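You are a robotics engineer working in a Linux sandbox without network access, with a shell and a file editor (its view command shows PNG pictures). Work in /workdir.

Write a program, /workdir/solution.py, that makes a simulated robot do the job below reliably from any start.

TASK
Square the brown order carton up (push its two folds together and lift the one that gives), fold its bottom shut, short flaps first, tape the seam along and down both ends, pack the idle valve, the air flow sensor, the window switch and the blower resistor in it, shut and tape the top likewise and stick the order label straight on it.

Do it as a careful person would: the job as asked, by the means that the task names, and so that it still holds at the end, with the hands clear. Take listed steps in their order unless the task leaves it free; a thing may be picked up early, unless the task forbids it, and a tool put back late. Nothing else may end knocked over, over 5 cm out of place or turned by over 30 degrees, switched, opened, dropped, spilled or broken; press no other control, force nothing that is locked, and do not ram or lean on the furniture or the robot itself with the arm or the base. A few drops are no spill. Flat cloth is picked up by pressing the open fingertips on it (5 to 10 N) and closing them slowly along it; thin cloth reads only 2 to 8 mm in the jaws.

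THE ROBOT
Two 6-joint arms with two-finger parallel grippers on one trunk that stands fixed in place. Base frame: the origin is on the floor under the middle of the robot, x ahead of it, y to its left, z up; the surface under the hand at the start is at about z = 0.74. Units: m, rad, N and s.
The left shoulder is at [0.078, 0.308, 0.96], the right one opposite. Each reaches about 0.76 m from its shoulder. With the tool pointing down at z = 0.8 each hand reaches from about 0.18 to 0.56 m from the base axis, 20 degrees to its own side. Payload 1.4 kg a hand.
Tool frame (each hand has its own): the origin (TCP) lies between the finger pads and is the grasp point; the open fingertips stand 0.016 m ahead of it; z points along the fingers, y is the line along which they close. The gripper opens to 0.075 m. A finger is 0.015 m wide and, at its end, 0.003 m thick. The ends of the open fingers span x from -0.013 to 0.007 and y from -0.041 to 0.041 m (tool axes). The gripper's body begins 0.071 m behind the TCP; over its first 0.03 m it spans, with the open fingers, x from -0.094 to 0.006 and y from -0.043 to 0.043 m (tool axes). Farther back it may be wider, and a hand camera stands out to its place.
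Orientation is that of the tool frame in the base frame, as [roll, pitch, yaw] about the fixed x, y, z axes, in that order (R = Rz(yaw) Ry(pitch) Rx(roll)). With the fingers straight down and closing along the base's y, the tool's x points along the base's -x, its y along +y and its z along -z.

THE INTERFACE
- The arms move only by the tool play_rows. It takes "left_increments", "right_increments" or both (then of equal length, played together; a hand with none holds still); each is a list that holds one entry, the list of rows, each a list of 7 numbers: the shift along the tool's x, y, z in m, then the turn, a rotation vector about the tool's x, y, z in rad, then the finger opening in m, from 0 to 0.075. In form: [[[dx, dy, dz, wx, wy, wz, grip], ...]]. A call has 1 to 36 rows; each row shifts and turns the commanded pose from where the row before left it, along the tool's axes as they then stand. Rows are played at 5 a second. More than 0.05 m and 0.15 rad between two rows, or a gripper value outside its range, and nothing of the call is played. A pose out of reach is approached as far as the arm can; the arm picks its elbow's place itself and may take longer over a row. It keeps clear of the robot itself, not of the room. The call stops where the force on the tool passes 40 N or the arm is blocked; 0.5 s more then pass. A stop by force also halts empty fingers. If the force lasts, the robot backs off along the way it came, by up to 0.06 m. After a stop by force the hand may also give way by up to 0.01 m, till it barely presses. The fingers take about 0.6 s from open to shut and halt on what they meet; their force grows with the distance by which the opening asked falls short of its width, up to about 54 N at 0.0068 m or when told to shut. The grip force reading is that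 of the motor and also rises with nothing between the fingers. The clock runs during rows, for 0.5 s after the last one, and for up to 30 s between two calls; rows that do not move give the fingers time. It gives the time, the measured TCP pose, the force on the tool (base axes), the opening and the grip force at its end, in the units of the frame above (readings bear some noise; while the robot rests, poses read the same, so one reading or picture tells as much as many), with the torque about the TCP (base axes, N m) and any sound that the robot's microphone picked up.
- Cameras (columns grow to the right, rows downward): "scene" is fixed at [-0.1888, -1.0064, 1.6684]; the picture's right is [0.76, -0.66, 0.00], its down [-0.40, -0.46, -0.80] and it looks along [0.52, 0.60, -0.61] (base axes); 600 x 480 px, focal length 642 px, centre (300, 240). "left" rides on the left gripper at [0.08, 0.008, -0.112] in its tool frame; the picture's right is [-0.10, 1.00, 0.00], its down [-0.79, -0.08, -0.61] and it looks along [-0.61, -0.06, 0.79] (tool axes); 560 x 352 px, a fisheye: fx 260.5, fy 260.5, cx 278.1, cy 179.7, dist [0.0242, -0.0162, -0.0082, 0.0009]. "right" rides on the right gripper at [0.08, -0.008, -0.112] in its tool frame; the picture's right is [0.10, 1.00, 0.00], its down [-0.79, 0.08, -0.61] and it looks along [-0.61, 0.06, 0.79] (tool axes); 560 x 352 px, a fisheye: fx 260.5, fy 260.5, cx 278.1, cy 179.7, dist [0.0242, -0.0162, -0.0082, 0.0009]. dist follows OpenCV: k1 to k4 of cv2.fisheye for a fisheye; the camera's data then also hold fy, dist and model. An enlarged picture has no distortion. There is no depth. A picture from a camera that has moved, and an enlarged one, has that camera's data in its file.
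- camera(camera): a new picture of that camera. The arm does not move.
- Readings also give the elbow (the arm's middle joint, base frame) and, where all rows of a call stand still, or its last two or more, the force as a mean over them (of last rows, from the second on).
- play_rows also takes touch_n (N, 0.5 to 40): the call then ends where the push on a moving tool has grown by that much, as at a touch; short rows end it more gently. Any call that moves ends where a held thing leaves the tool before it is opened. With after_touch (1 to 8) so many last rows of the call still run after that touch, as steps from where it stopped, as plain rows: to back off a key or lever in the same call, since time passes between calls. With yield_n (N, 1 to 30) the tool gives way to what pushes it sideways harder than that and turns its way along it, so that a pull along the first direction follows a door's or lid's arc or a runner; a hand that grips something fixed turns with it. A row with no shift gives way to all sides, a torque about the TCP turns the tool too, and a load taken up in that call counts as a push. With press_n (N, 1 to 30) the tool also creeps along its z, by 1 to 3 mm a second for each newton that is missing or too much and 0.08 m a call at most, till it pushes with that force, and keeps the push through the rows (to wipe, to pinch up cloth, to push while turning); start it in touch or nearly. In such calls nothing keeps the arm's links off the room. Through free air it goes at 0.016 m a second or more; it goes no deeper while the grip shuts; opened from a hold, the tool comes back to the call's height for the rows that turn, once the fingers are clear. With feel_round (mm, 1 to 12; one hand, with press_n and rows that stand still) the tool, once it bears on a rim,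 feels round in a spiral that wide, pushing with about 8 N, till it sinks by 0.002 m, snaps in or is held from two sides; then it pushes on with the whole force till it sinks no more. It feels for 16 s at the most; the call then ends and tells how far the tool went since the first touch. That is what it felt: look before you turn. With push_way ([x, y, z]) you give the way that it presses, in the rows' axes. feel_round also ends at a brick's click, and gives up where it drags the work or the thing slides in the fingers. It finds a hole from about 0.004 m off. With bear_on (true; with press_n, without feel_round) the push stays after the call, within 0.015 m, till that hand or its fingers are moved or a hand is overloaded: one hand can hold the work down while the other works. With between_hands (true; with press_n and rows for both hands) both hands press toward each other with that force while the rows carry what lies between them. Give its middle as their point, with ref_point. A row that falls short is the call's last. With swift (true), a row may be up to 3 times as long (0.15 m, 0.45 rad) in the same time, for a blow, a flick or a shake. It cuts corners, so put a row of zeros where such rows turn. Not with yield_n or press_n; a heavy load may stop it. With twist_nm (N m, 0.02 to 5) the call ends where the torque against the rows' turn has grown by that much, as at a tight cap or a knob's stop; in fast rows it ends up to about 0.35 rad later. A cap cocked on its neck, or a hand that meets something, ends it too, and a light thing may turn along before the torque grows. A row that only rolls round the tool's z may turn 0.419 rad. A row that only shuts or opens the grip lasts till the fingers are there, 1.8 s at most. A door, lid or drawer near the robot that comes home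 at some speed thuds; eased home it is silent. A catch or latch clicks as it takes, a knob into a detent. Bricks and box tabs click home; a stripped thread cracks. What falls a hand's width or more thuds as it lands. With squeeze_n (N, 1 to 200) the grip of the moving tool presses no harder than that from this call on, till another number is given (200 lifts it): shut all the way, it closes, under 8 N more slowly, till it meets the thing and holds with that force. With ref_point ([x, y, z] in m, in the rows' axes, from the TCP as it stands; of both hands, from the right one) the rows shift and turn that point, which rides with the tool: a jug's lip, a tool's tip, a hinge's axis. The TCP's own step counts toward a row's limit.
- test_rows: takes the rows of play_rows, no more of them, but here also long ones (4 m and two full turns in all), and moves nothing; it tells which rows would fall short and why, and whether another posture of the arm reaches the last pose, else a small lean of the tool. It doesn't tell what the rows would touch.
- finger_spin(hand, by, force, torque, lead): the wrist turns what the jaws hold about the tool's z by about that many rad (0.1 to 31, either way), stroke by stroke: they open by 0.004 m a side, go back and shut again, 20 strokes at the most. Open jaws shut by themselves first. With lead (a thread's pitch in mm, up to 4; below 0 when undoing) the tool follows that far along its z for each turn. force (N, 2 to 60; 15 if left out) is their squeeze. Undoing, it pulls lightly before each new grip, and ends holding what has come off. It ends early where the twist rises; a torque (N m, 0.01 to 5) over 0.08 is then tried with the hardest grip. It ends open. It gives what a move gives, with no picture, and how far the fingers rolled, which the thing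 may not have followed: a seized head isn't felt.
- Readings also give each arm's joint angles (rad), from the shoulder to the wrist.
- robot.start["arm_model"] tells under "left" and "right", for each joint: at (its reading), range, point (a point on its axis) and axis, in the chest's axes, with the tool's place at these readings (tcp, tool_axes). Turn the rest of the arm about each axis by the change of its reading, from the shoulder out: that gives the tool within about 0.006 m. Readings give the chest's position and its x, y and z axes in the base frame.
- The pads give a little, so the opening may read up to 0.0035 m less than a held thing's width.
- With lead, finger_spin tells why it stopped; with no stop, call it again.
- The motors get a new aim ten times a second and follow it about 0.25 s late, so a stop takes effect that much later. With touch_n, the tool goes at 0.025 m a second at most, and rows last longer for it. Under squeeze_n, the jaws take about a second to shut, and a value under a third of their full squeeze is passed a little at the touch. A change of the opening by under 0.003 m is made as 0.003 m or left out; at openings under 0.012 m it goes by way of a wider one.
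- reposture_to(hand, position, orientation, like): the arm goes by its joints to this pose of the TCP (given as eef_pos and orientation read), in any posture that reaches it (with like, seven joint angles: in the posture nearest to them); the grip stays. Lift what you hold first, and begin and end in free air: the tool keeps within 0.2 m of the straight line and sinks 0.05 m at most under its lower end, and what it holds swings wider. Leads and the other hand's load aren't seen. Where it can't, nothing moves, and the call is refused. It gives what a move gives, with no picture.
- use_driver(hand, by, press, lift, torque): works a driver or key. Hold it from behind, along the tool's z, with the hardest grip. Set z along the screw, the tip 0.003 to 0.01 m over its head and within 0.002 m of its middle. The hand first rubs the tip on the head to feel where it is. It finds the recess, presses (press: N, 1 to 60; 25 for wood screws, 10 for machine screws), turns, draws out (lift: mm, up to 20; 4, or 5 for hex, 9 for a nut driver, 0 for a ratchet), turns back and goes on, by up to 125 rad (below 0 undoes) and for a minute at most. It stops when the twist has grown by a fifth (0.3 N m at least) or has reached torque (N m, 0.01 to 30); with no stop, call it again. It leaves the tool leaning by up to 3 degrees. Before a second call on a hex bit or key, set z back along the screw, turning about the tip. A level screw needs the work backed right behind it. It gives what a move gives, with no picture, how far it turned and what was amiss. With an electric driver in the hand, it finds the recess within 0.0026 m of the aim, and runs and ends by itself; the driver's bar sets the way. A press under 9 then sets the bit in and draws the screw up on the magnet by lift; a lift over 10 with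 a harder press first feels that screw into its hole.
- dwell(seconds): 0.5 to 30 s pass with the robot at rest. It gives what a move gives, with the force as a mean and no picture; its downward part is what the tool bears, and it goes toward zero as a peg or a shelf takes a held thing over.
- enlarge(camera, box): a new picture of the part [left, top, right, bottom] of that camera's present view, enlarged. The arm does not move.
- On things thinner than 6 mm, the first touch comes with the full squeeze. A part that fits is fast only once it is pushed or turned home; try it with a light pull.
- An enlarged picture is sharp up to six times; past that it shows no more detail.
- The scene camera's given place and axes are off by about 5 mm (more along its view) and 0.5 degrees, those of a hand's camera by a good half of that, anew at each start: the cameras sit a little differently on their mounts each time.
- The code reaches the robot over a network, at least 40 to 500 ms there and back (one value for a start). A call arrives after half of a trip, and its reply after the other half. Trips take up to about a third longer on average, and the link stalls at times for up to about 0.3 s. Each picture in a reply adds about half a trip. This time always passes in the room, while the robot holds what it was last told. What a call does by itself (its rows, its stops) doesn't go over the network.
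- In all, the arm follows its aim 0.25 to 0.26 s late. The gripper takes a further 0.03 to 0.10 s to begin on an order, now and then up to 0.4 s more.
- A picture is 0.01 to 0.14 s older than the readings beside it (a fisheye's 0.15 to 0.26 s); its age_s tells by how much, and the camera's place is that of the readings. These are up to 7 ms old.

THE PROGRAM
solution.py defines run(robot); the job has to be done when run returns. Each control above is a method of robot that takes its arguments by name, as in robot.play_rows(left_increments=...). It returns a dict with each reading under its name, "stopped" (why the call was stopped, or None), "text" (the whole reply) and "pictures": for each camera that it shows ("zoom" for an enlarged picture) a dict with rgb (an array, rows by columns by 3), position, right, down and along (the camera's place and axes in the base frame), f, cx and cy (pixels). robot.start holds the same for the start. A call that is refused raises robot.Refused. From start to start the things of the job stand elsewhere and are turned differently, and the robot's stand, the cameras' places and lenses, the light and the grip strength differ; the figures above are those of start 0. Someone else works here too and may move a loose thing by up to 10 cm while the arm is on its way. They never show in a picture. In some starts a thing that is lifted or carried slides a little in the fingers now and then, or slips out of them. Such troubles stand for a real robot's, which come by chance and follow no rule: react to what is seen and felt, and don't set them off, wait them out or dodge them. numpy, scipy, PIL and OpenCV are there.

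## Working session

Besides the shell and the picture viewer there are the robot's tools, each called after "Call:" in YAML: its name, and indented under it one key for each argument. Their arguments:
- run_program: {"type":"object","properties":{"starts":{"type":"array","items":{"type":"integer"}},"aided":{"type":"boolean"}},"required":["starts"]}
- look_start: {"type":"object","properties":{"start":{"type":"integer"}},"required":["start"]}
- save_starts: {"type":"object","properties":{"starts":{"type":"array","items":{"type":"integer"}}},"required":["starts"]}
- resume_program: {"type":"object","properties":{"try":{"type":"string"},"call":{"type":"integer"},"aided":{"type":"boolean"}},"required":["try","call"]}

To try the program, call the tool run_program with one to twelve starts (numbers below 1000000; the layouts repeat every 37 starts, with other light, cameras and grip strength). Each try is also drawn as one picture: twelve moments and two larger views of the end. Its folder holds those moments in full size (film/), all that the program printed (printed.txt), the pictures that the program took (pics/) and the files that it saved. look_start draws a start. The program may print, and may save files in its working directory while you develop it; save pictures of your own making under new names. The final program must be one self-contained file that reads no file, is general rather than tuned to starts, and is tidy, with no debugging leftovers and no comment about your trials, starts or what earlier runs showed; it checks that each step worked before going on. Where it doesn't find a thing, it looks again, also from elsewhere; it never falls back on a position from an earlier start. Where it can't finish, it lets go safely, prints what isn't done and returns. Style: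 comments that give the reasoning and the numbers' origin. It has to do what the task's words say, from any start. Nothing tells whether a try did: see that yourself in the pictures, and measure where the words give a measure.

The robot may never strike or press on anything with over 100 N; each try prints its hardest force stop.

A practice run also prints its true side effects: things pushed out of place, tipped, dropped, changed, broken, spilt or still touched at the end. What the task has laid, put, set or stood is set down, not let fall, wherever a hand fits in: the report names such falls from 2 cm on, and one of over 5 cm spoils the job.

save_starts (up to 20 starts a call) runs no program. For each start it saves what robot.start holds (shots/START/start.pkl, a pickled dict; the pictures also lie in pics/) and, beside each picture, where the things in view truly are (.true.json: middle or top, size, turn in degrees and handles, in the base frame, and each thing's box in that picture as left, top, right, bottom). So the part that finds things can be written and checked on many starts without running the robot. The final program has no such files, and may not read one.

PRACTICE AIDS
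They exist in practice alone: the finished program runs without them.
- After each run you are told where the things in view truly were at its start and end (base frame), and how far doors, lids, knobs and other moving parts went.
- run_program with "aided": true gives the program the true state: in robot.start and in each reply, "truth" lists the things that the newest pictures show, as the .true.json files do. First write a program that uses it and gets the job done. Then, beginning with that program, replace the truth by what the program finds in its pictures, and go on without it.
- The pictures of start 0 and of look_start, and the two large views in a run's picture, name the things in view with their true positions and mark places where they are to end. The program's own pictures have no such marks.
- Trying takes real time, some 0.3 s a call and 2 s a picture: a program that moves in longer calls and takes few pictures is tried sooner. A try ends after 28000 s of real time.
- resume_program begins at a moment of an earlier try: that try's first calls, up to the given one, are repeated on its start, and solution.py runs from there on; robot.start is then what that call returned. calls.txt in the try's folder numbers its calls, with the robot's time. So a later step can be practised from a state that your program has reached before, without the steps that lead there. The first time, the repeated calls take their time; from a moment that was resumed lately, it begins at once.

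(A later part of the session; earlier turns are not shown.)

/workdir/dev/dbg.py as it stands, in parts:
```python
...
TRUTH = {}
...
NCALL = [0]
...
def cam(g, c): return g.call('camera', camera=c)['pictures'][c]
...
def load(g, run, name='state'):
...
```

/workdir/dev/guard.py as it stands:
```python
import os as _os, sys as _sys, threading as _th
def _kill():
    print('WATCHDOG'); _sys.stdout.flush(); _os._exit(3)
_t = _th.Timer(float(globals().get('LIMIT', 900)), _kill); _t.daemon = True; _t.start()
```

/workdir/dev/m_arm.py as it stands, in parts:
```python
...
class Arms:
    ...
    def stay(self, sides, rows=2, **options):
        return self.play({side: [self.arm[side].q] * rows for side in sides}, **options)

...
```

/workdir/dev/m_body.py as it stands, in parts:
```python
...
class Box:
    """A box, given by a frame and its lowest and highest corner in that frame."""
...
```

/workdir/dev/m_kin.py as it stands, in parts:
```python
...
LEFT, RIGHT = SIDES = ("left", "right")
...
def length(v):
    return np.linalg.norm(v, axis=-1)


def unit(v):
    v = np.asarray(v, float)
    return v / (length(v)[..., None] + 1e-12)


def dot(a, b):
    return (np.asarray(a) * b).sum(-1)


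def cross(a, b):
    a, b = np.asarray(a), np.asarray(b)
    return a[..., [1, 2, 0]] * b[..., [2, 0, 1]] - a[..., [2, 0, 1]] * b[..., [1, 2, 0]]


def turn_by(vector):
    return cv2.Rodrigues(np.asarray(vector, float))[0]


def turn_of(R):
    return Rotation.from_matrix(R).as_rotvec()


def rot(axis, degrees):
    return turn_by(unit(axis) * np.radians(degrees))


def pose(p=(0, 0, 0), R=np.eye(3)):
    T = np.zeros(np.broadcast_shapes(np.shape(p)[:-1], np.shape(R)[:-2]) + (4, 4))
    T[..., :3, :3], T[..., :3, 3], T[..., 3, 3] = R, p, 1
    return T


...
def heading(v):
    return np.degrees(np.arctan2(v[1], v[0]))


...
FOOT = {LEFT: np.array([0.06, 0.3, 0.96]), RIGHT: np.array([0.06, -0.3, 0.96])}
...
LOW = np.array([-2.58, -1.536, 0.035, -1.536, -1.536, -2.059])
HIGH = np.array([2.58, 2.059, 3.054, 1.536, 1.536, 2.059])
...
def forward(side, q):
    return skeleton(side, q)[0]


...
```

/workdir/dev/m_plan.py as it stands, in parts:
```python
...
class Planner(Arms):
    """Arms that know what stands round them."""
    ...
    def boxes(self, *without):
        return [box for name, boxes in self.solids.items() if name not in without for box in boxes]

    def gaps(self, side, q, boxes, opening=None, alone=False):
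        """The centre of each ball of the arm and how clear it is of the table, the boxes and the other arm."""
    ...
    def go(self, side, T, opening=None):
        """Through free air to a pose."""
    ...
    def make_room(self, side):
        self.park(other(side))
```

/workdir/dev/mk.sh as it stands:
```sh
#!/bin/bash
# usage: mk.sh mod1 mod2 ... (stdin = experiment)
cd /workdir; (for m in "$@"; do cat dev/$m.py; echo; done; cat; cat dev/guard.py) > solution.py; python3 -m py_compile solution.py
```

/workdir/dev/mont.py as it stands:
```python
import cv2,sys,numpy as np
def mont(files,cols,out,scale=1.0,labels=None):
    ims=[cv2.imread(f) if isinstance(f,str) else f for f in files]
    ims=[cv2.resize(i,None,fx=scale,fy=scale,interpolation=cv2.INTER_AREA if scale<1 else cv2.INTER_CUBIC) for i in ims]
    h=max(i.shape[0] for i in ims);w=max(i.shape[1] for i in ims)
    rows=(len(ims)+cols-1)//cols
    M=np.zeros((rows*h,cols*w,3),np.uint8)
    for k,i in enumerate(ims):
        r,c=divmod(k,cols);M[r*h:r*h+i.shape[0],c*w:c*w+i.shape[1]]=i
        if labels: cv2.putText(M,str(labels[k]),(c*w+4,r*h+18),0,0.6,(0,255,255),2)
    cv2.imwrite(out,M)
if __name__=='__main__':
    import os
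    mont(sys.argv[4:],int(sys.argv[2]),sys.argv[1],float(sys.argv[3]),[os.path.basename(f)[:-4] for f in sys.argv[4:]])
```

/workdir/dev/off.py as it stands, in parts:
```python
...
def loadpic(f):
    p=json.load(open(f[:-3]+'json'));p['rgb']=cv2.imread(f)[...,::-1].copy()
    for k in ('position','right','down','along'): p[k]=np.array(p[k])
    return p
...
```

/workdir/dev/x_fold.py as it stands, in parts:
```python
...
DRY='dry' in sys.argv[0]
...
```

```bash
cd /workdir && cat dev/dbg.py dev/x_fold.py tmp/run.py dev/dry.py
```

```text
import pickle, time
np.set_printoptions(precision=4, suppress=True, linewidth=200)
TRUTH = {}
_call0 = Arms.call
NCALL = [0]
def _take(r):
    for t in r.get('truth', []): TRUTH[t['name'].replace('brown order carton ', '')] = t
def _call(self, control, **a):
    r = _call0(self, control, **a); NCALL[0] += 1
    _take(r)
    if control in ('play_rows', 'dwell'):
        for l in r['text'].split('\n'):
            if l.strip() and not l.startswith(('clock', 'left_', 'right_', 'chest', 'left joints', 'right joints', 'truth')): print('   >> [%d]' % NCALL[0], l[:200])
    return r
Arms.call = _call
_init0 = Arms.__init__
def _init(self, robot):
    _take(robot.start)
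    if 'left_eef_pos' not in robot.start: robot.start.update(robot.dwell(seconds=.5)); NCALL[0] += 1
    _init0(self, robot)
Arms.__init__ = _init
def save(g, name='state', **extra):
    d = {k: v for k, v in g.__dict__.items() if k != 'robot'}
    pickle.dump((d, extra, NCALL[0]), open(name + '.pkl', 'wb')); print('SAVED', name, 'after call', NCALL[0], 't=%.0f' % g.readings['clock'])
def rep(g, h, tag=''):
    a = g.arm[h]; m = a.tool; c = a.aim
    print(tag, h, 'err', ((at(m, a.push_at) - at(c, a.push_at)) @ (g.carton.frame[:3,:3] if hasattr(g,'carton') else np.eye(3)) * 1000).round(), 'F', a.force, 'gap', a.gap)
def cam(g, c): return g.call('camera', camera=c)['pictures'][c]
def fproj(p, P):
    d = np.asarray(P) - p['position']; x, y, z = d @ p['right'], d @ p['down'], d @ p['along']
    if p.get('model') != 'fisheye': return np.stack([x / z * p['f'] + p['cx'], y / z * p['f'] + p['cy']], -1)
    r = np.hypot(x, y) + 1e-12; t = np.arctan2(r, z); k = p['dist']
    t = t * (1 + k[0] * t**2 + k[1] * t**4 + k[2] * t**6 + k[3] * t**8)
    return np.stack([x / r * t * p['f'] + p['cx'], y / r * t * p['fy'] + p['cy']], -1)
_SC = []
def zoomat(g, P, w=150):
    if not _SC: _SC.append(cam(g, 'scene'))
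    c = np.clip(fproj(_SC[0], P), [w / 2, w * .4], [600 - w / 2, 480 - w * .4])
    return g.call('enlarge', camera='scene', box=[int(b) for b in (c[0] - w / 2, c[1] - w * .4, c[0] + w / 2, c[1] + w * .4)])['pictures']['zoom']
def hzoom(g, h, P, w=200):
    c = np.clip(fproj(cam(g, h), P), [w / 2, w * .4], [560 - w / 2, 352 - w * .4])
    return g.call('enlarge', camera=h, box=[int(b) for b in (c[0] - w / 2, c[1] - w * .4, c[0] + w / 2, c[1] + w * .4)])['pictures']['zoom']
def angles(g, c='scene'):
    TRUTH.clear(); cam(g, c)
    short = lambda k: ''.join(w[0] for w in k.split())
    t = TRUTH.get('inside', {})
    print('   t=%.1f' % g.readings['clock'], ' '.join('%s=%.0f' % (short(k), t['now']) for k, t in sorted(TRUTH.items(), key=lambda x: x[0].split()[::-1]) if 'now' in t and abs(t['now'])>2.5 and 'wall' not in k), t.get('top'), t.get('yaw'))
def save(g, name='state', **extra):
    def flat(v):
        if type(v).__module__ == Arms.__module__ and hasattr(v, '__dict__'): return ('__obj__', type(v).__name__, {k: flat(x) for k, x in v.__dict__.items() if k not in ('robot', 'readings')})
        if isinstance(v, dict): return {k: flat(x) for k, x in v.items()}
        if isinstance(v, list): return [flat(x) for x in v]
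        return v
    pickle.dump((flat(g)[2], flat(extra), NCALL[0]), open(name + '.pkl', 'wb')); print('SAVED', name, 'after call', NCALL[0], 't=%.0f' % g.readings['clock'])
def load(g, run, name='state'):
    def back(v):
        if isinstance(v, tuple) and len(v) == 3 and isinstance(v[0], str) and v[0] == '__obj__':
            o = object.__new__(globals()[v[1]]); o.__dict__.update(back(v[2])); return o
        if isinstance(v, dict): return {k: back(x) for k, x in v.items()}
        if isinstance(v, list): return [back(x) for x in v]
        return v
    d, extra, n = pickle.load(open('/workdir/runs/%s/%s.pkl' % (run, name), 'rb'))
    g.__dict__.update(back(d)); NCALL[0] += n
    for a in g.arm.values(): a.readings = g.readings
    return back(extra)
def box_true(g,guess=None):
    """box frame from the truth of whatever is in view: origin mid walls, x along, z bottom->top"""
    TRUTH.clear()
    for c in ('scene','left','right'): cam(g,c)
    short = lambda k: ''.join(w[0] for w in k.split())
    print('   t=%.1f' % g.readings['clock'], ' '.join('%s=%.0f' % (short(k), t['now']) for k, t in sorted(TRUTH.items(), key=lambda x: x[0].split()[::-1]) if 'now' in t and abs(t['now'])>2.5 and k not in ('back wall','right wall')),end='')
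    return box_of(TRUTH)
def box_of(TRUTH):
    M={'left wall':None}
    A=[];B=[]
    for w,(x,y,h) in {'front':(0,.085,.0505),'back':(0,-.085,.0505),'left':(-.12,0,.0465),'right':(.12,0,.0465)}.items():
        if w+' wall' in TRUTH: A.append([x,y,0]);B.append(TRUTH[w+' wall']['centre'])
        for e,s in (('bottom',-1),('top',1)):
            k='%s %s flap'%(w,e)
            if k in TRUTH: A.append([x,y,s*h]);B.append(TRUTH[k]['pivot'])
    A=np.array(A,float);B=np.array(B)
    if len(A)<3: return None
    R=Rotation.align_vectors(B-B.mean(0),A-A.mean(0))[0].as_matrix();T=pose(B.mean(0)-R@A.mean(0),R)
    print('  box',T[:3,3].round(3),'yaw %.1f'%heading(T[:3,0]),'z',T[:3,2].round(2))
    return T
def carton_from(B,e,height):
    x=unit(B[:3,0]*[1,1,0]); x=x*np.sign(x@e)
    return Carton(pose(B[:3,3]+WALL/2*Z,frame_zx(Z,x)),height)
def show(side,way,w,tag=''):
    print(tag,'worst %.2f'%w,[tuple(int(v) for v in np.degrees([np.pi-q[1:4].sum(),q[4],q[5]]).round()) for q in inverse(side,np.array(way))[0]],file=sys.stderr if DRY else sys.stdout)
import sys
DRY='dry' in sys.argv[0]
def pinches(spots,depth=.03):
    s,g,f=grid(spots,range(-60,61,10),(1,-1)).T; g=np.radians(g)
    R=frame_zy(np.sin(g)[:,None]*Y-np.cos(g)[:,None]*Z,f[:,None]*X)
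    return held_at(s[:,None]*Y+(FLAP-depth)*Z,R),s
def slope(R,inw):
    E=np.array([[0,.36,-1],[0,-.36,-1],[-1,.36,-1],[-1,-.36,-1]])@np.swapaxes(R,-1,-2)
    return np.degrees(np.arctan2(E[...,2],E@inw)).min(-1)
def why(g,side,way,boxes,opening=None):
    out=[]
    for k,T in enumerate(way):
        q,room=inverse(side,T); c,r=body_balls(side,q,g.arm[side].grip if opening is None else opening,g.arm[side].load)
        bx=boxes[k] if isinstance(boxes[0],list) else boxes
        D=np.array([b.distance(c)-r for b in bx]+[g.gaps(side,q,[],opening)[1]])[:,2:]; i,j=np.unravel_index(D.argmin(),D.shape)
        out.append('room %.2f box%d ball%d %.0f'%(room,i,j+2,1000*D.min()))
    print(' | '.join(out),file=sys.stderr if DRY else sys.stdout)
EDGES=np.array([[0,.36,-1],[0,-.36,-1],[-1,.36,-1],[-1,-.36,-1]]); CORN=np.array([[.007,.003,.016],[.007,-.003,.016],[-.008,.003,.016],[-.008,-.003,.016]])
def under(R,way,over):
    E=EDGES@np.swapaxes(R,-1,-2); sl=np.degrees(np.arctan2(E[...,2],E@way)); k=sl.argmin(-1); i=np.arange(len(R))
    return sl[i,k],CORN[k]+EDGES[k]*(over/np.hypot(E[i,k,2],E[i,k]@way))[:,None]
def spread(T,axis,offs=(-.04,-.02,0,.02,.04)):
    return np.concatenate([pose(o*axis)@T for o in offs]),np.repeat(np.square(offs)*100,len(T))
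def put(p,R,inT): return pose(p-(R@inT[...,None])[...,0],R)
def note(g,side,way,costs): show(side,way,0,side+str(np.round(costs,2)))
def trace(g,side,tag):
    if TRACE:
        a=g.arm[side]; print('  ',tag,'err',((at(a.tool,a.push_at)-at(a.aim,a.push_at))*1000).round(),end=''); angles(g)
TRACE=True
def refind(g,**fold):
    C=g.carton; B=box_true(g,C.frame@pose(-WALL/2*Z)); N=carton_from(B,C.frame[:3,0],C.height); N.folded=dict(C.folded,**fold)
    if not DRY:
        for e in INWARD:
            for t in TRUTH.values():
                if 'flap' in t['name'] and length(N.crease(e)[:3,3]-t['pivot'])<.04: N.folded[e]=t['now']
    g.carton=N; g.solids['carton']=N.boxes()
def run(robot):
    g=Taping(robot); e=load(g,'046_start12','long'); R=g.arm['right']; L=g.arm['left']
    g.gun=pose([.554,-.42,.77],rot(Z,20)); g.solids['gun']=gun_boxes(g.gun)
    g.take_gun(gun_grip(75,False)); g.lay_gun(pose([.42,-.5,.77],rot(Z,50)))
    angles(g,'right'); t=TRUTH.get('red tape gun')
    if not DRY: g.gun=pose(t['centre'],rot(Z,t['yaw']))
    g.take_gun(gun_grip(75,True)); rep(g,RIGHT); H=g.gun_hold; save(g,'took')
    P=lambda x,z,a: g.carton.frame@gun_at(x,z,a)@H
    ST=[(.16,-.045,0),(.135,-.045,0),(.135,0,5),(.11,.0145,15),(.04,.0145,20),(-.03,.0145,25),(-.115,.0145,40),(-.135,0,52),(-.135,-.05,52)]
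    way=[P(*s) for s in ST]; show(RIGHT,way,0); why(g,RIGHT,way,TRUNK)
    g.hold_flaps(way[:5]); refind(g,left=90,right=90); rep(g,LEFT)
    g.go(RIGHT,P(*ST[0])); g.settle(RIGHT); save(g,'gun'); ev=g.carton.frame[:3,0]
    def look(x,z):
        rep(g,RIGHT); angles(g); zoomat(g,at(g.carton.frame,(x,0,z)),170)
    g.line({RIGHT:P(*ST[1])},pace=.005); g.stay([RIGHT],5,push={RIGHT:-6*ev}); look(.12,-.02)
    g.line({RIGHT:P(.135,-.012,5)},pace=.004); look(.12,-.02)
    g.line({RIGHT:[P(.14,0,8)]},pace=.003,push={RIGHT:0*Z});g.line({RIGHT:[P(.138,.025,12),P(.112,.028,15),P(.112,.0145,15)]},pace=.008);g.stay([RIGHT],4,push={RIGHT:-7*Z}); look(.12,-.02)
    g.line({RIGHT:P(*ST[4])},pace=.006); look(.08,0); save(g,'half')
    g.hold_beside([P(*s) for s in ST[4:]]); refind(g); ev=g.carton.frame[:3,0]
    g.line({RIGHT:[P(*s) for s in ST[5:7]]},pace=.008); look(-.08,0); save(g,'corner')
    g.line({RIGHT:P(-.12,.025,42)},pace=.003,push={RIGHT:0*Z}); g.line({RIGHT:[P(-.145,.022,52),P(-.148,-.014,52),P(-.135,-.014,52)]},pace=.008); g.stay([RIGHT],5,push={RIGHT:6*ev}); look(-.12,0)
    for z in (-.03,-.045,-.06): g.line({RIGHT:P(-.135,z,52)},pace=.004); look(-.12,-.02)
    save(g,'down')
    for a in (42,32,20):
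        g.line({RIGHT:P(-.135-(42-a)*.0006,-.055,a)},pace=.01,push={RIGHT:4*ev}); look(-.12,-.02)
import pickle,sys,io,contextlib,os,traceback
src=open('/workdir/solution.py').read(); src=src[:src.index('import os as _os')] if 'import os as _os' in src else src
ns={'__name__':'sol'}; exec(compile(src,'/workdir/solution.py','exec'),ns); np=ns['np']
st=pickle.load(open('/workdir/shots/%s/start.pkl'%(sys.argv[1] if len(sys.argv)>1 else 12),'rb'))
class Fake:
    start=st
    class Refused(Exception): pass
low=[]
def call(self,control,**a):
    for h,arm in self.arm.items():
        T=arm.aim; self.readings[h+'_eef_pos']=T[:3,3]; self.readings[h+'_orientation']=ns['Rotation'].from_matrix(T[:3,:3]).as_euler('xyz'); self.readings[h+'_finger_gap']=arm.grip
    return dict(self.readings,stopped=None,text='',pictures=dict(st['pictures'],zoom=st['pictures']['scene']))
ns['Arms'].call=call; ns['save']=lambda *a,**k:None
play0=ns['Arms'].play
def play(self,paths,**k):
    for h,p in paths.items():
        q,m=ns['inverse'](h,ns['forward'](h,np.array(p)))
        if m.min()<.03: low.append('line %d %s room %.2f q %s'%([f for f in traceback.extract_stack() if f.name=='run'][-1].lineno,h,m.min(),np.degrees(q[m.argmin()]).round()))
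    return play0(self,paths,**k)
ns['Arms'].play=play
load0=ns['load']; E={}
def load(*a,**k): E.update(load0(*a,**k)); return E
ns['load']=load; ns['box_true']=lambda g,guess=None:E.__setitem__('B',guess if guess is not None else E['B']) or E['B']
try:
    with contextlib.redirect_stdout(io.StringIO()): ns['run'](Fake())
    print('dry ok')
except Exception: print(traceback.format_exc()[-900:])
print('\n'.join(low))
```

```bash
cd /workdir && cat dev/off.py dev/lay.py dev/last.sh && ls shots/12 shots/12/pics && python3 -c "
import cv2,numpy as np
rows=[]
for s in (12,3,20):
    a=[cv2.imread(f'shots/{s}/pics/000_{c}.png') for c in ('scene','left','right')]
    a[0]=cv2.resize(a[0],(440,352))
    rows.append(np.hstack(a))
cv2.imwrite('tmp/a.png',np.vstack(rows))"; python3 -c "
import json;d=json.load(open('/workdir/shots/12/pics/000_right.true.json'));
for t in d['things'][:4]: print(t)"
```

```text
import sys,pickle,json,cv2,glob
sys.path.insert(0,'/workdir/dev')
from mont import mont
for _m in globals().get('MODS',('m_kin','m_arm','dbg')): exec(compile(open('/workdir/dev/%s.py'%_m).read(),_m,'exec'))
def loadpic(f):
    p=json.load(open(f[:-3]+'json'));p['rgb']=cv2.imread(f)[...,::-1].copy()
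    for k in ('position','right','down','along'): p[k]=np.array(p[k])
    return p
def rect(p,T,xr,yr,r,grid=.02):
    B,A=np.meshgrid(np.arange(yr[1],yr[0],-r),np.arange(*xr,r),indexing='ij')
    uv=fproj(p,at(T,np.stack([A,B,A*0],-1))).astype('f')
    o=cv2.remap(p['rgb'][...,::-1].copy(),uv[...,0],uv[...,1],cv2.INTER_CUBIC)
    if grid:
        for a in np.arange(*yr,grid):
            y=int((yr[1]-a)/r);cv2.line(o,(0,y),(o.shape[1],y),(0,255,255),1);cv2.putText(o,'%d'%round(a*100),(0,y-2),0,.4,(255,255,255))
        for a in np.arange(*xr,grid):
            y=int((a-xr[0])/r);cv2.line(o,(y,0),(y,o.shape[0]),(0,255,255),1);cv2.putText(o,'%d'%round(a*100),(y+2,o.shape[0]-4),0,.4,(255,255,255))
    return o
def layout(s):
    T={}
    for c in ('scene','left','right'):
        for t in json.load(open('/workdir/shots/%d/pics/000_%s.true.json'%(s,c)))['things']: T[t['name'].replace('brown order carton ','')]=t
    return T
def carton_true(T):
    i=T['inside']; R=rot(Z,i['yaw']); return pose(np.array(i['top'])+.0445*R[:,1]-.089*Z,R)
def drawbox(o,p,b,col=(0,255,0),k=1):
    c=fproj(p,b.corners())*k
    for i in range(8):
        for j in (1,2,4):
            if not i&j: cv2.line(o,tuple(int(v) for v in c[i]),tuple(int(v) for v in c[i|j]),col,1,cv2.LINE_AA)
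def drawballs(o,p,c,r,col=(0,255,255),k=1):
    for P,q in zip(c,r):
        d=(P-p['position'])@p['along']
        if d>.02: cv2.circle(o,tuple(int(v) for v in fproj(p,P)*k),int(q/d*p['f']*k),col,1,cv2.LINE_AA)
def tri(obs):
    A=np.zeros((3,3));b=np.zeros(3)
    for p,(u,v) in obs:
        d=unit(p['along']+p['right']*(u-p['cx'])/p['f']+p['down']*(v-p['cy'])/p['f']);M=np.eye(3)-np.outer(d,d);A+=M;b+=M@p['position']
    return np.linalg.solve(A,b)
def hitz(p,uv,z):
    d=unit(p['along']+p['right']*(uv[0]-p['cx'])/p['f']+p['down']*(uv[1]-p['cy'])/p['f']);return p['position']+d*(z-p['position'][2])/d[2]
S=lambda s:loadpic('/workdir/shots/%d/pics/000_scene.png'%s)
#!/bin/bash
# last.sh [pattern] [cols] [scale] [tailN] : montage of the newest run's pictures
cd /workdir; d=${D:-$(ls -d runs/* | sort -V | tail -1)}; python3 dev/mont.py ${O:-tmp/a.png} ${2:-3} ${3:-1} $(ls $d/pics/*.png | sort -V | grep -v /000_ | grep -E "${1:-.}" | tail -${4:-12}); echo $d
shots/12:
pics
start.pkl

shots/12/pics:
000_left.json
000_left.png
000_left.true.json
000_right.json
000_right.png
000_right.true.json
000_scene.json
000_scene.png
000_scene.true.json
{'name': 'idle valve', 'centre': [0.483, 0.214, 0.759], 'size': [0.07, 0.049, 0.036], 'yaw': 80.0, 'tilt': 0, 'foot_top_z': [0.741, 0.777], 'box': [387, 197, 421, 228]}
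{'name': 'brown order carton inside', 'top': [0.418, 0.004, 0.829], 'size': [0.228, 0.158], 'yaw': -80.0}
{'name': 'air flow sensor', 'centre': [0.234, 0.353, 0.754], 'size': [0.078, 0.05, 0.026], 'yaw': 81.0, 'tilt': 0, 'foot_top_z': [0.741, 0.767], 'box': [495, 87, 529, 128]}
{'name': 'window switch', 'centre': [0.346, 0.389, 0.756], 'size': [0.078, 0.04, 0.031], 'yaw': 45.0, 'tilt': 0, 'foot_top_z': [0.741, 0.772], 'box': [488, 145, 509, 186]}
```

View /workdir/tmp/a.png

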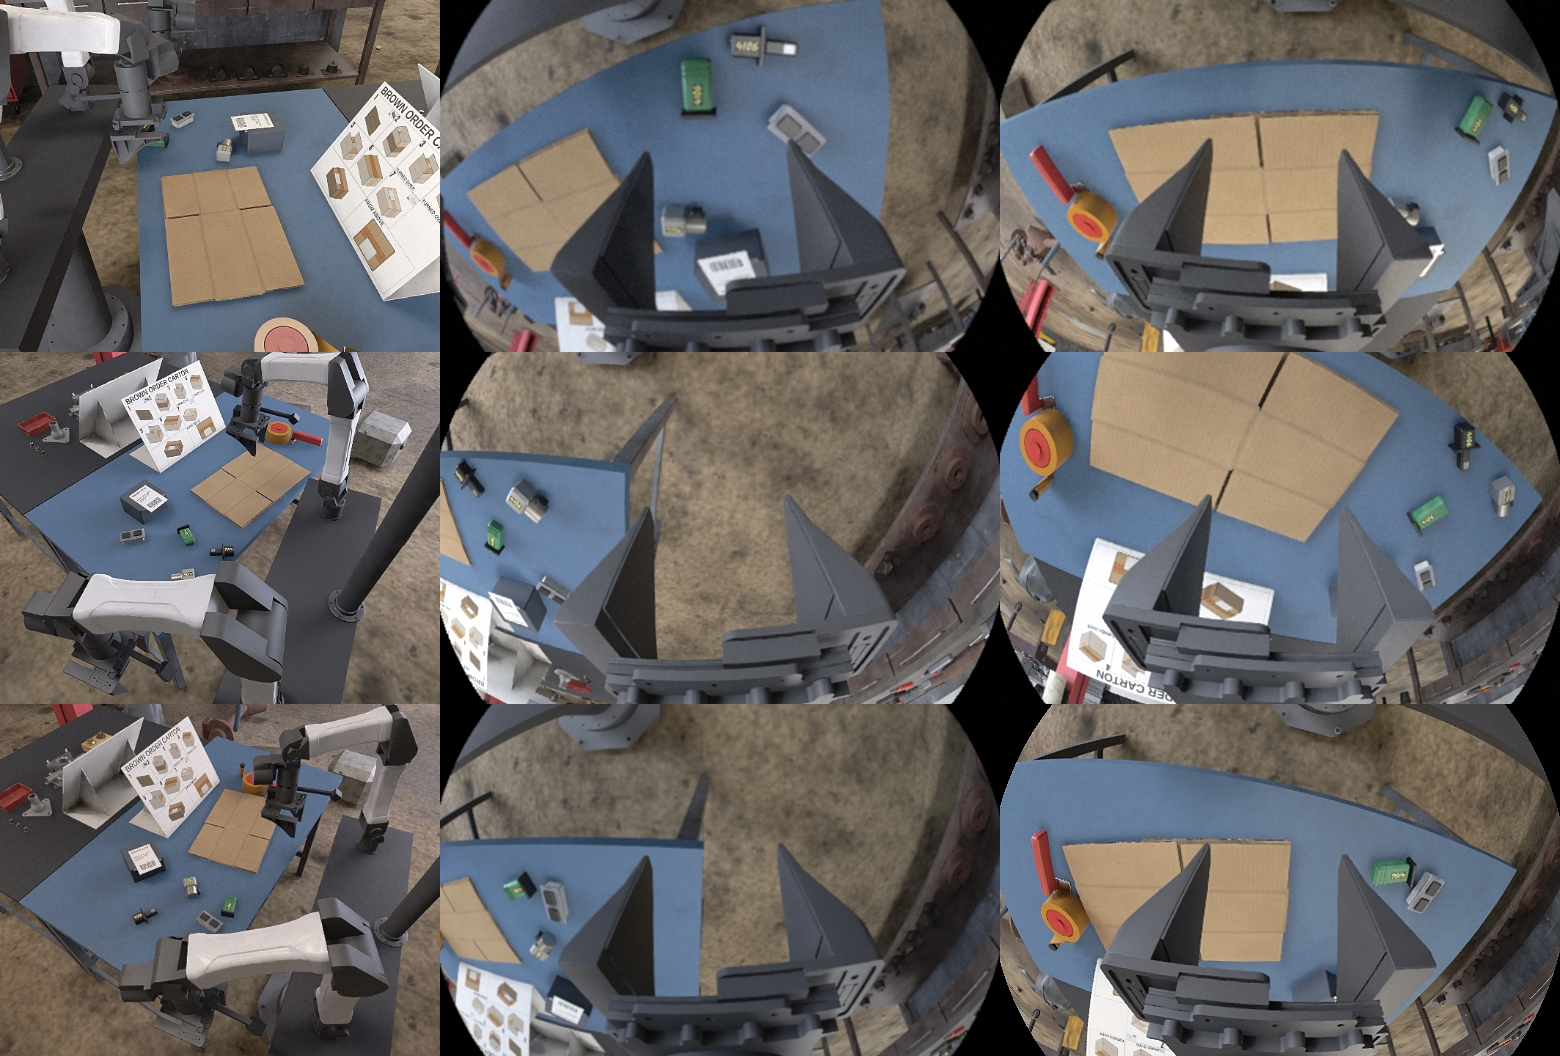

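```bash
cd /workdir && cp tmp/run.py tmp/run_tape.py && cat > tmp/run.py <<'E'
def run(robot):
    g=Planner(robot); i=TRUTH['inside']; Rc=rot(Z,i['yaw']); C=np.array(i['top'])+.0445*Rc[:,1]-.089*Z+.085*Rc[:,0]
    g.solids['all']=[Box(pose(),(.2,-.8,.7),(1,.6,.83)),Box(pose(C,Rc),(-.4,.17,0),(.4,.6,.3))]
    rng=np.random.default_rng(1); log=[]
    for side in (RIGHT,LEFT):
        g.make_room(side); n=0
        Q=rng.uniform(LOW+.15,HIGH-.15,(200000,6)); Q[:,0]=np.radians(heading(C-FOOT[side]))+rng.uniform(-.9,.9,len(Q))
        T=forward(side,Q); cp=T[:,:3,3]+T[:,:3,:3]@[.08,0,-.112]; d=C-cp; dt=np.einsum('ni,nij->nj',unit(d),T[:,:3,:3])
        ok=(dt@unit([-.25,0,.97])>.93)&(length(d)<.5)&(length(d)>.25)&(unit(d)[:,2]<-.45)&(T[:,2,3]>.88)
        Q=Q[ok]; Q=Q[g.gaps(side,Q,g.boxes())[1].min(1)>.05]; print(side,len(Q),np.degrees(Q[:36].std(0)),file=sys.stderr if DRY else sys.stdout)
        for q in Q[:36]:
            g.go(side,forward(side,q),0); g.stay([side],2); cam(g,side); a=g.arm[side]
            log.append(dict(side=side,call=NCALL[0],q=a.joints,qr=g.readings[side+'_joint angles'],aim=a.q,sl=a.sliding.copy(),tool=a.tool))
    pickle.dump(log,open('log.pkl','wb'))
E
dev/mk.sh $(cat dev/mods) < tmp/run.py && (cd tmp; timeout 300 python3 ../dev/dry.py)
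```

```text
Traceback (most recent call last):
  File "/workdir/tmp/../dev/dry.py", line 25, in <module>
    with contextlib.redirect_stdout(io.StringIO()): ns['run'](Fake())
                                                    ~~~~~~~~~^^^^^^^^
  File "/workdir/solution.py", line 909, in run
    g=Planner(robot); i=TRUTH['inside']; Rc=rot(Z,i['yaw']); C=np.array(i['top'])+.0445*Rc[:,1]-.089*Z+.085*Rc[:,0]
                        ~~~~~^^^^^^^^^^
KeyError: 'inside'
```

```bash
cd /workdir && python3 - <<'E'
s=open('dev/dry.py').read()
s=s.replace("class Fake:","import json\nst['truth']=[t for c in ('scene','left','right') for t in json.load(open('/workdir/shots/%s/pics/000_%s.true.json'%(sys.argv[1] if len(sys.argv)>1 else 12,c)))['things']]\nclass Fake:")
open('dev/dry.py','w').write(s)
E
(cd tmp; timeout 300 python3 ../dev/dry.py)
```

```text
dry ok
right 749 [22.7265 23.9015 29.5412 22.4092 26.2051 66.505 ]
left 568 [19.9879 18.8067 27.5217 24.7685 25.9846 64.1623]
```

Call:
run_program:
  starts: [12]
  aided: true

```text
start 12: the program ran to its end; ended at 396 s after 221 calls; force stops 0; side effects: none; picture: runs/049_start12/film.png
truly, at the start (base frame, m): idle valve middle [0.483, 0.214, 0.759], turned 80.0 degrees; brown order carton inside top [0.418, 0.004, 0.829], turned -80.0 degrees; air flow sensor middle [0.234, 0.353, 0.754], turned 81.0 degrees; window switch middle [0.346, 0.389, 0.756], turned 45.0 degrees; blower resistor middle [0.275, 0.27, 0.756], turned 174.0 degrees; order label middle [0.566, 0.279, 0.816], turned -80.0 degrees; brown order carton front bottom flap middle [0.37, -0.005, 0.743], turned to 0.0 degrees (shut 90.0, open 0.0); brown order carton left bottom flap middle [0.367, 0.03, 0.749], turned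 to 0.0 degrees (shut 90.0, open 0.0); brown order carton back bottom flap middle [0.4, -0.172, 0.752], turned to 0.0 degrees (shut 90.0, open 0.0); brown order carton left wall middle [0.456, 0.046, 0.749], turned to 2.0 degrees (shut 90.0, open 0.0); brown order carton right bottom flap middle [0.41, -0.206, 0.746], turned to -0.0 degrees (shut 90.0, open 0.0); brown order carton back wall middle [0.492, -0.155, 0.752], turned to 178.0 degrees (shut 90.0, open 0.0); brown order carton right wall middle [0.498, -0.19, 0.746], turned to 2.0 degrees (shut 90.0, open 0.0); brown order carton left top flap middle [0.544, 0.062, 0.749], turned to 0.0 degrees (shut 90.0, open 0.0); brown order carton front top flap middle [0.554, 0.028, 0.743], turned to 0.0 degrees (shut 90.0, open 0.0); label feeder middle [0.592, 0.284, 0.778], turned -80.0 degrees
truly, at the end (base frame, m): idle valve middle [0.483, 0.214, 0.759], turned 80.0 degrees; brown order carton inside top [0.418, 0.004, 0.829], turned -80.0 degrees; air flow sensor middle [0.234, 0.353, 0.754], turned 81.0 degrees; window switch middle [0.346, 0.389, 0.756], turned 45.0 degrees; blower resistor middle [0.275, 0.27, 0.756], turned 174.0 degrees; order label middle [0.566, 0.279, 0.816], turned -80.0 degrees; brown order carton left bottom flap middle [0.367, 0.03, 0.749], turned to 0.0 degrees (shut 90.0, open 0.0); brown order carton front bottom flap middle [0.37, -0.005, 0.743], turned to 0.0 degrees (shut 90.0, open 0.0); brown order carton left wall middle [0.456, 0.046, 0.749], turned to 2.0 degrees (shut 90.0, open 0.0); brown order carton left top flap middle [0.544, 0.062, 0.749], turned to 0.0 degrees (shut 90.0, open 0.0); brown order carton front top flap middle [0.554, 0.028, 0.743], turned to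 0.0 degrees (shut 90.0, open 0.0); brown order carton back bottom flap middle [0.4, -0.172, 0.752], turned to 0.0 degrees (shut 90.0, open 0.0); brown order carton back wall middle [0.492, -0.155, 0.752], turned to 178.0 degrees (shut 90.0, open 0.0); brown order carton right bottom flap middle [0.41, -0.206, 0.746], turned to -0.0 degrees (shut 90.0, open 0.0); brown order carton right wall middle [0.498, -0.19, 0.746], turned to 2.0 degrees (shut 90.0, open 0.0); label feeder middle [0.592, 0.284, 0.778], turned -80.0 degrees
truly, parts that move: brown order carton front bottom flap turns from 90 (shut) to 0 (open) degrees: 0 at the start, 0 to 0 on the way, 0 at the end; brown order carton left bottom flap turns from 90 (shut) to 0 (open) degrees: 0 at the start, 0 to 0 on the way, 0 at the end; brown order carton back bottom flap turns from 90 (shut) to 0 (open) degrees: 0 at the start, 0 to 0 on the way, 0 at the end; brown order carton left wall turns from 90 (shut) to 0 (open) degrees: 2 at the start, 2 to 2 on the way, 2 at the end; brown order carton right bottom flap turns from 90 (shut) to 0 (open) degrees: -0 at the start, -0 to -0 on the way, -0 at the end; brown order carton back wall turns from 90 (shut) to 0 (open) degrees: 178 at the start, 178 to 178 on the way, 178 at the end; brown order carton right wall turns from 90 (shut) to 0 (open) degrees: 2 at the start, 2 to 2 on the way, 2 at the end; brown order carton left top flap turns from 90 (shut) to 0 (open) degrees: 0 at the start, 0 to 0 on the way, 0 at the end
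right 749 [22.7265 23.9015 29.5412 22.4092 26.2051 66.505 ]
left 568 [19.9879 18.8067 27.5217 24.7685 25.9846 64.1623]
```

```bash
cd /workdir && dev/last.sh . 4 .7 16; cat runs/049_start12/pics/221_left.json; cat runs/049_start12/pics/221_left.true.json | head -c 1500
```

```text
runs/049_start12cat: runs/049_start12/pics/221_left.json: No such file or directory
cat: runs/049_start12/pics/221_left.true.json: No such file or directory
```

View /workdir/tmp/a.png

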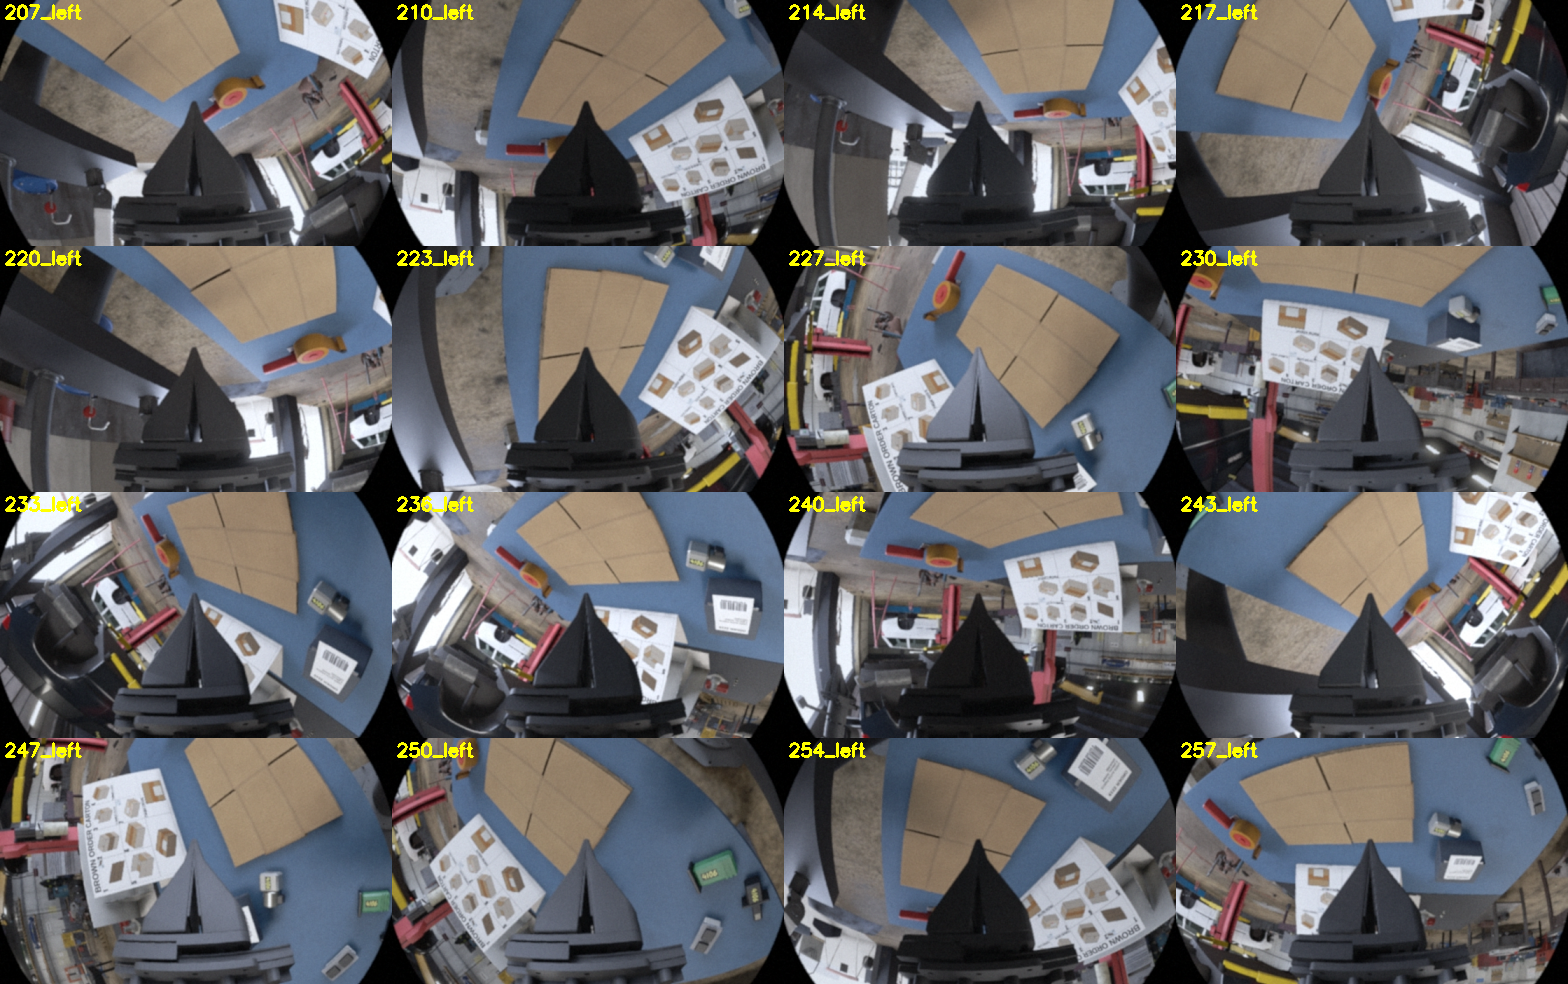

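```bash
cd /workdir && cat > tmp/c1.py <<'E'
MODS=('m_kin','m_arm','m_body','m_plan','dbg','lay');exec(open('dev/off.py').read())
import time
D=sys.argv[1]
fs=sorted([f for f in glob.glob(D+'/pics/*.png') if '/000_' not in f and 'scene' not in f],key=lambda f:int(f.split('/')[-1].split('_')[0]))
log=pickle.load(open(D+'/log.pkl','rb')); print(len(fs),len(log))
P=[loadpic(f) for f in fs]; print({k:v for k,v in P[0].items() if k!='rgb'})
def rays(p,uv):
    x=(uv[:,0]-p['cx'])/p['f'];y=(uv[:,1]-p['cy'])/p['fy'];r=np.hypot(x,y)+1e-12
    t=np.linspace(0,1.3,400);k=p['dist'];td=t*(1+k[0]*t**2+k[1]*t**4+k[2]*t**6+k[3]*t**8)
    th=np.interp(r,td,t);return np.c_[np.sin(th)*x/r,np.sin(th)*y/r,np.cos(th)]
sift=cv2.SIFT_create(1500,contrastThreshold=.025)
mask=np.zeros((352,560),np.uint8);cv2.circle(mask,(278,180),268,255,-1)
cv2.fillPoly(mask,[np.array([[278,130],[385,290],[440,300],[440,352],[130,352],[130,290],[175,280]])],0)
t0=time.time()
for p in P:
    k,d=sift.detectAndCompute(cv2.cvtColor(p['rgb'],cv2.COLOR_RGB2GRAY),mask);p['uv']=np.array([a.pt for a in k]);p['d']=np.sqrt(d/d.sum(1,keepdims=True));p['ray']=rays(p,p['uv'])
    U,_,V=np.linalg.svd(np.c_[p['right'],p['down'],p['along']]);p['T']=pose(p['position'],U@V)
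print('sift',time.time()-t0,np.mean([len(p['uv']) for p in P]))
M=[]
for i in range(len(P)):
  for j in range(i):
    a,b=P[i],P[j];S_=a['d']@b['d'].T;k=S_.argmax(1);s=np.partition(S_,-2,1)[:,-2:]
    ok=((1-s[:,1])<.6*(1-s[:,0]))&(S_.argmax(0)[k]==np.arange(len(k)));ii=np.nonzero(ok)[0];jj=k[ok]
    d1=a['ray'][ii]@a['T'][:3,:3].T;d2=b['ray'][jj]@b['T'][:3,:3].T;B=unit(a['T'][:3,3]-b['T'][:3,3])
    r=cross(d1,d2)@B/np.sqrt(length(cross(d1,B))**2+length(cross(d2,B))**2);ok=np.abs(r)<.08
    if ok.sum()<20: continue
    ii,jj=ii[ok],jj[ok];x1=a['ray'][ii];x2=b['ray'][jj]
    E,m=cv2.findEssentialMat(x1[:,:2]/x1[:,2:],x2[:,:2]/x2[:,2:],np.eye(3),cv2.RANSAC,.99,.006,200)
    if m is None: continue
    m=m.ravel()>0
    if m.sum()>=15: M+=[(i,j,u,v) for u,v in zip(ii[m],jj[m])]
M=np.array(M);print(len(M),time.time()-t0,np.bincount(M[:,:2].ravel()))
for p in P: del p['rgb'],p['d']
pickle.dump((P,M,log),open(D+'/m.pkl','wb'))
E
python3 tmp/c1.py runs/049_start12
```

```text
72 72
{'position': array([ 0.1958, -0.1885,  1.0885]), 'right': array([ 0.535 , -0.1086,  0.8378]), 'down': array([-0.3192, -0.9442,  0.0814]), 'along': array([ 0.7822, -0.311 , -0.5398]), 'f': 260.5, 'cx': 278.1, 'cy': 179.7, 'fy': 260.5, 'dist': [0.0242, -0.0162, -0.0082, 0.0009], 'model': 'fisheye', 'age_s': 0.236}
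sift 2.629058837890625 829.7222222222222
129292 13.138940334320068 [4230 4182 4646 5230 5392 2662 2407 5135 4015 5955 2391 5572 4803 5183 4577 5150 4082 1446 3876 2801 4842 2821 2892 4440 1075 5096 5224 5156 1659 5974 4517 5919 5170 1859 4375 3683  315 4910 1499
 2562 2873 4773 3628 3397 5102 5040 4355 1770 3895 4473 3834 3542 2114   65 1837 4316 1462 4111 1281 1532  673 4267 2984 4735 1724 1966 5193 2605 4715 3813 2917 1869]
```

```bash
cd /workdir && cat > tmp/c2.py <<'E'
MODS=('m_kin','m_arm','m_body','m_plan','dbg','lay');exec(open('dev/off.py').read())
D=sys.argv[1];P,M,log=pickle.load(open(D+'/m.pkl','rb'))
T0=np.array([p['T'] for p in P]);N=len(P)
r1=np.array([P[i]['ray'][u] for i,_,u,_ in M]);r2=np.array([P[j]['ray'][v] for _,j,_,v in M]);I,J=M[:,0],M[:,1]
import scipy.sparse as sp
T=T0.copy()
for it,sc in enumerate([.05,.02,.01,.005,.003,.002,.002,.002,.002,.002]):
    d1=np.einsum('nij,nj->ni',T[I,:3,:3],r1);d2=np.einsum('nij,nj->ni',T[J,:3,:3],r2);b=T[I,:3,3]-T[J,:3,3];L=length(b);B=b/L[:,None]
    n=np.sqrt(length(cross(d1,B))**2+length(cross(d2,B))**2);c=cross(d1,d2);r=dot(c,B)/n
    Jt=(c-dot(c,B)[:,None]*B)/(L*n)[:,None];J1=cross(d1,cross(d2,B))/n[:,None];J2=cross(d2,cross(B,d1))/n[:,None]
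    w=1/np.sqrt(1+(r/sc)**2)/.002/3
    A=sp.csr_matrix(((np.c_[Jt,J1,-Jt,J2]*w[:,None]).ravel(),np.c_[I[:,None]*6+np.arange(6),J[:,None]*6+np.arange(6)].ravel(),np.arange(0,12*len(r)+1,12)),(len(r),6*N))
    e=np.array([np.r_[T[k,:3,3]-T0[k,:3,3],turn_of(T[k,:3,:3]@T0[k,:3,:3].T)] for k in range(N)]).ravel();W=np.tile([1/.006**2]*3+[1/.04**2]*3,N)
    H=(A.T@A).toarray()+np.diag(W);x=-np.linalg.solve(H,A.T@(r*w)+W*e).reshape(N,6)
    for k in range(N): T[k]=pose(T[k,:3,3]+x[k,:3],turn_by(x[k,3:])@T[k,:3,:3])
    print(it,np.median(np.abs(r))*260)
e=e.reshape(N,6)
for k in range(0,N,3): print(log[k]['side'],np.degrees(log[k]['q']).round(),(e[k,:3]*1000).round(1),np.degrees(e[k,3:]).round(1),'tool',np.degrees(e[k,3:]@log[k]['tool'][:3,:3]).round(1))
pickle.dump((T,H),open(D+'/free.pkl','wb'))
E
python3 tmp/c2.py runs/049_start12
```

```text
0 2.0022598647378747
1 0.25996304798734743
2 0.181625996167459
3 0.17811197250020327
4 0.17651294716893096
5 0.17573234714648453
6 0.17490125846486934
7 0.17470925968364948
8 0.17462603417346223
9 0.174618696295457
right [-11. -55. 157.  20.  29.  96.] [-5.6 -2.5  3.8] [-0.5 -1.1  0.7] tool [-0.7  0.5 -1.1]
right [   2.  -19.  133.   30.   22. -100.] [-2.8 -2.9  5.7] [-0.2 -1.1  0.9] tool [ 0.7 -0.2 -1.2]
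right [33. 12. 80. 68. -8. 22.] [-4.9  0.7  4.3] [ 0.2 -1.4  1.1] tool [-0.4 -1.4 -1. ]
right [  7.  -9. 137.  10.  16. -77.] [-1.5 -1.   5. ] [-0.  -1.1  0.9] tool [ 0.7 -0.7 -1.1]
right [ 17.   7. 114.  19.  16.  49.] [-4.3  0.4  3.3] [-0.3 -1.4  0.8] tool [-0.7 -0.6 -1.3]
right [ -0. -15. 135.  45.  40. -67.] [ 0.9 -3.8  3.8] [-0.4 -1.4  1.4] tool [ 0.1 -0.  -2. ]
right [ 41.   9. 102.  41.  -8.  29.] [-7.1  1.6  3.6] [ 0.1 -1.7  1.4] tool [-0.5 -1.5 -1.5]
right [ 38.   7. 106.  48. -30.  24.] [-5.4  2.3  3. ] [ 0.3 -1.4  1.6] tool [-0.7 -1.8 -0.8]
right [ -3.  -5. 127.  39.  24. -30.] [ 1.  -2.   2.9] [-0.3 -1.4  1.5] tool [ 0.1 -0.7 -1.9]
right [ 35.   5. 114.  44. -25.  63.] [-4.5  1.6  4. ] [ 0.  -1.4  1.3] tool [-1.4 -1.1 -0.8]
right [-16.  35.  59.  80.  40.  33.] [0.1 0.4 1.4] [-0.8 -0.9  1.3] tool [ 0.3 -0.2 -1.8]
right [  0.  -0. 123.  28.  13. 100.] [-3.7  2.9  4. ] [-0.7 -1.1  1.2] tool [-0.8  0.1 -1.6]
left [-32.  27.  75.  68. -28. 102.] [-4.1 -0.4 -4.2] [2.6 1.9 0.4] tool [ 2.8  0.7 -1.6]
left [-23.  15. 109.  27. -38.  -3.] [ 1.5 -3.1  1.4] [2.4 1.6 0.8] tool [-1.9  1.8 -1.4]
left [-14. -17. 145.  30. -40. -73.] [ 3.2 -3.5 -7.6] [2.2 1.8 0.5] tool [-2.3 -1.1 -1.3]
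left [-53.  31.  69.  52.  10.  -8.] [ 8.2  2.8 -0.5] [3.8 0.8 0.7] tool [-2.3  3.1  0.8]
left [-46.  41.  63.  52.  16. -97.] [  8.7   9.4 -11.6] [4.  1.4 0.2] tool [-3.3 -2.1  1.6]
left [ -65.   -2.  104.   42.   24. -107.] [ 11.5   6.6 -13.8] [4.5 0.2 0.6] tool [-2.9 -2.7  2.1]
left [-42.  35.  62.  72. -15. -16.] [ 4.  -1.2 -0.6] [3.2 1.  0.1] tool [-2.4  2.3 -0.5]
left [-53.  15. 103.  33.   7.  -8.] [ 7.4  2.9 -2.3] [3.7 0.8 0.4] tool [-2.   3.1  0.8]
left [-33.  27.  77.  67. -30.  75.] [-3.4 -3.5 -1.2] [2.5 1.6 0. ] tool [ 2.   1.8 -1.2]
left [-63.  20.  95.  44.  46. -86.] [10.9 13.1 -7.1] [4.6 0.7 0.5] tool [-3.1 -1.4  3.2]
left [-60.  -7. 122.  14.  16. -24.] [ 7.7  3.7 -3.5] [4.2 0.4 0.9] tool [-3.   2.4  1.9]
left [-12. -17. 143.  24. -25. -63.] [ 4.4  1.1 -6.6] [2.  2.1 0.9] tool [-2.8 -0.6 -1.1]
```

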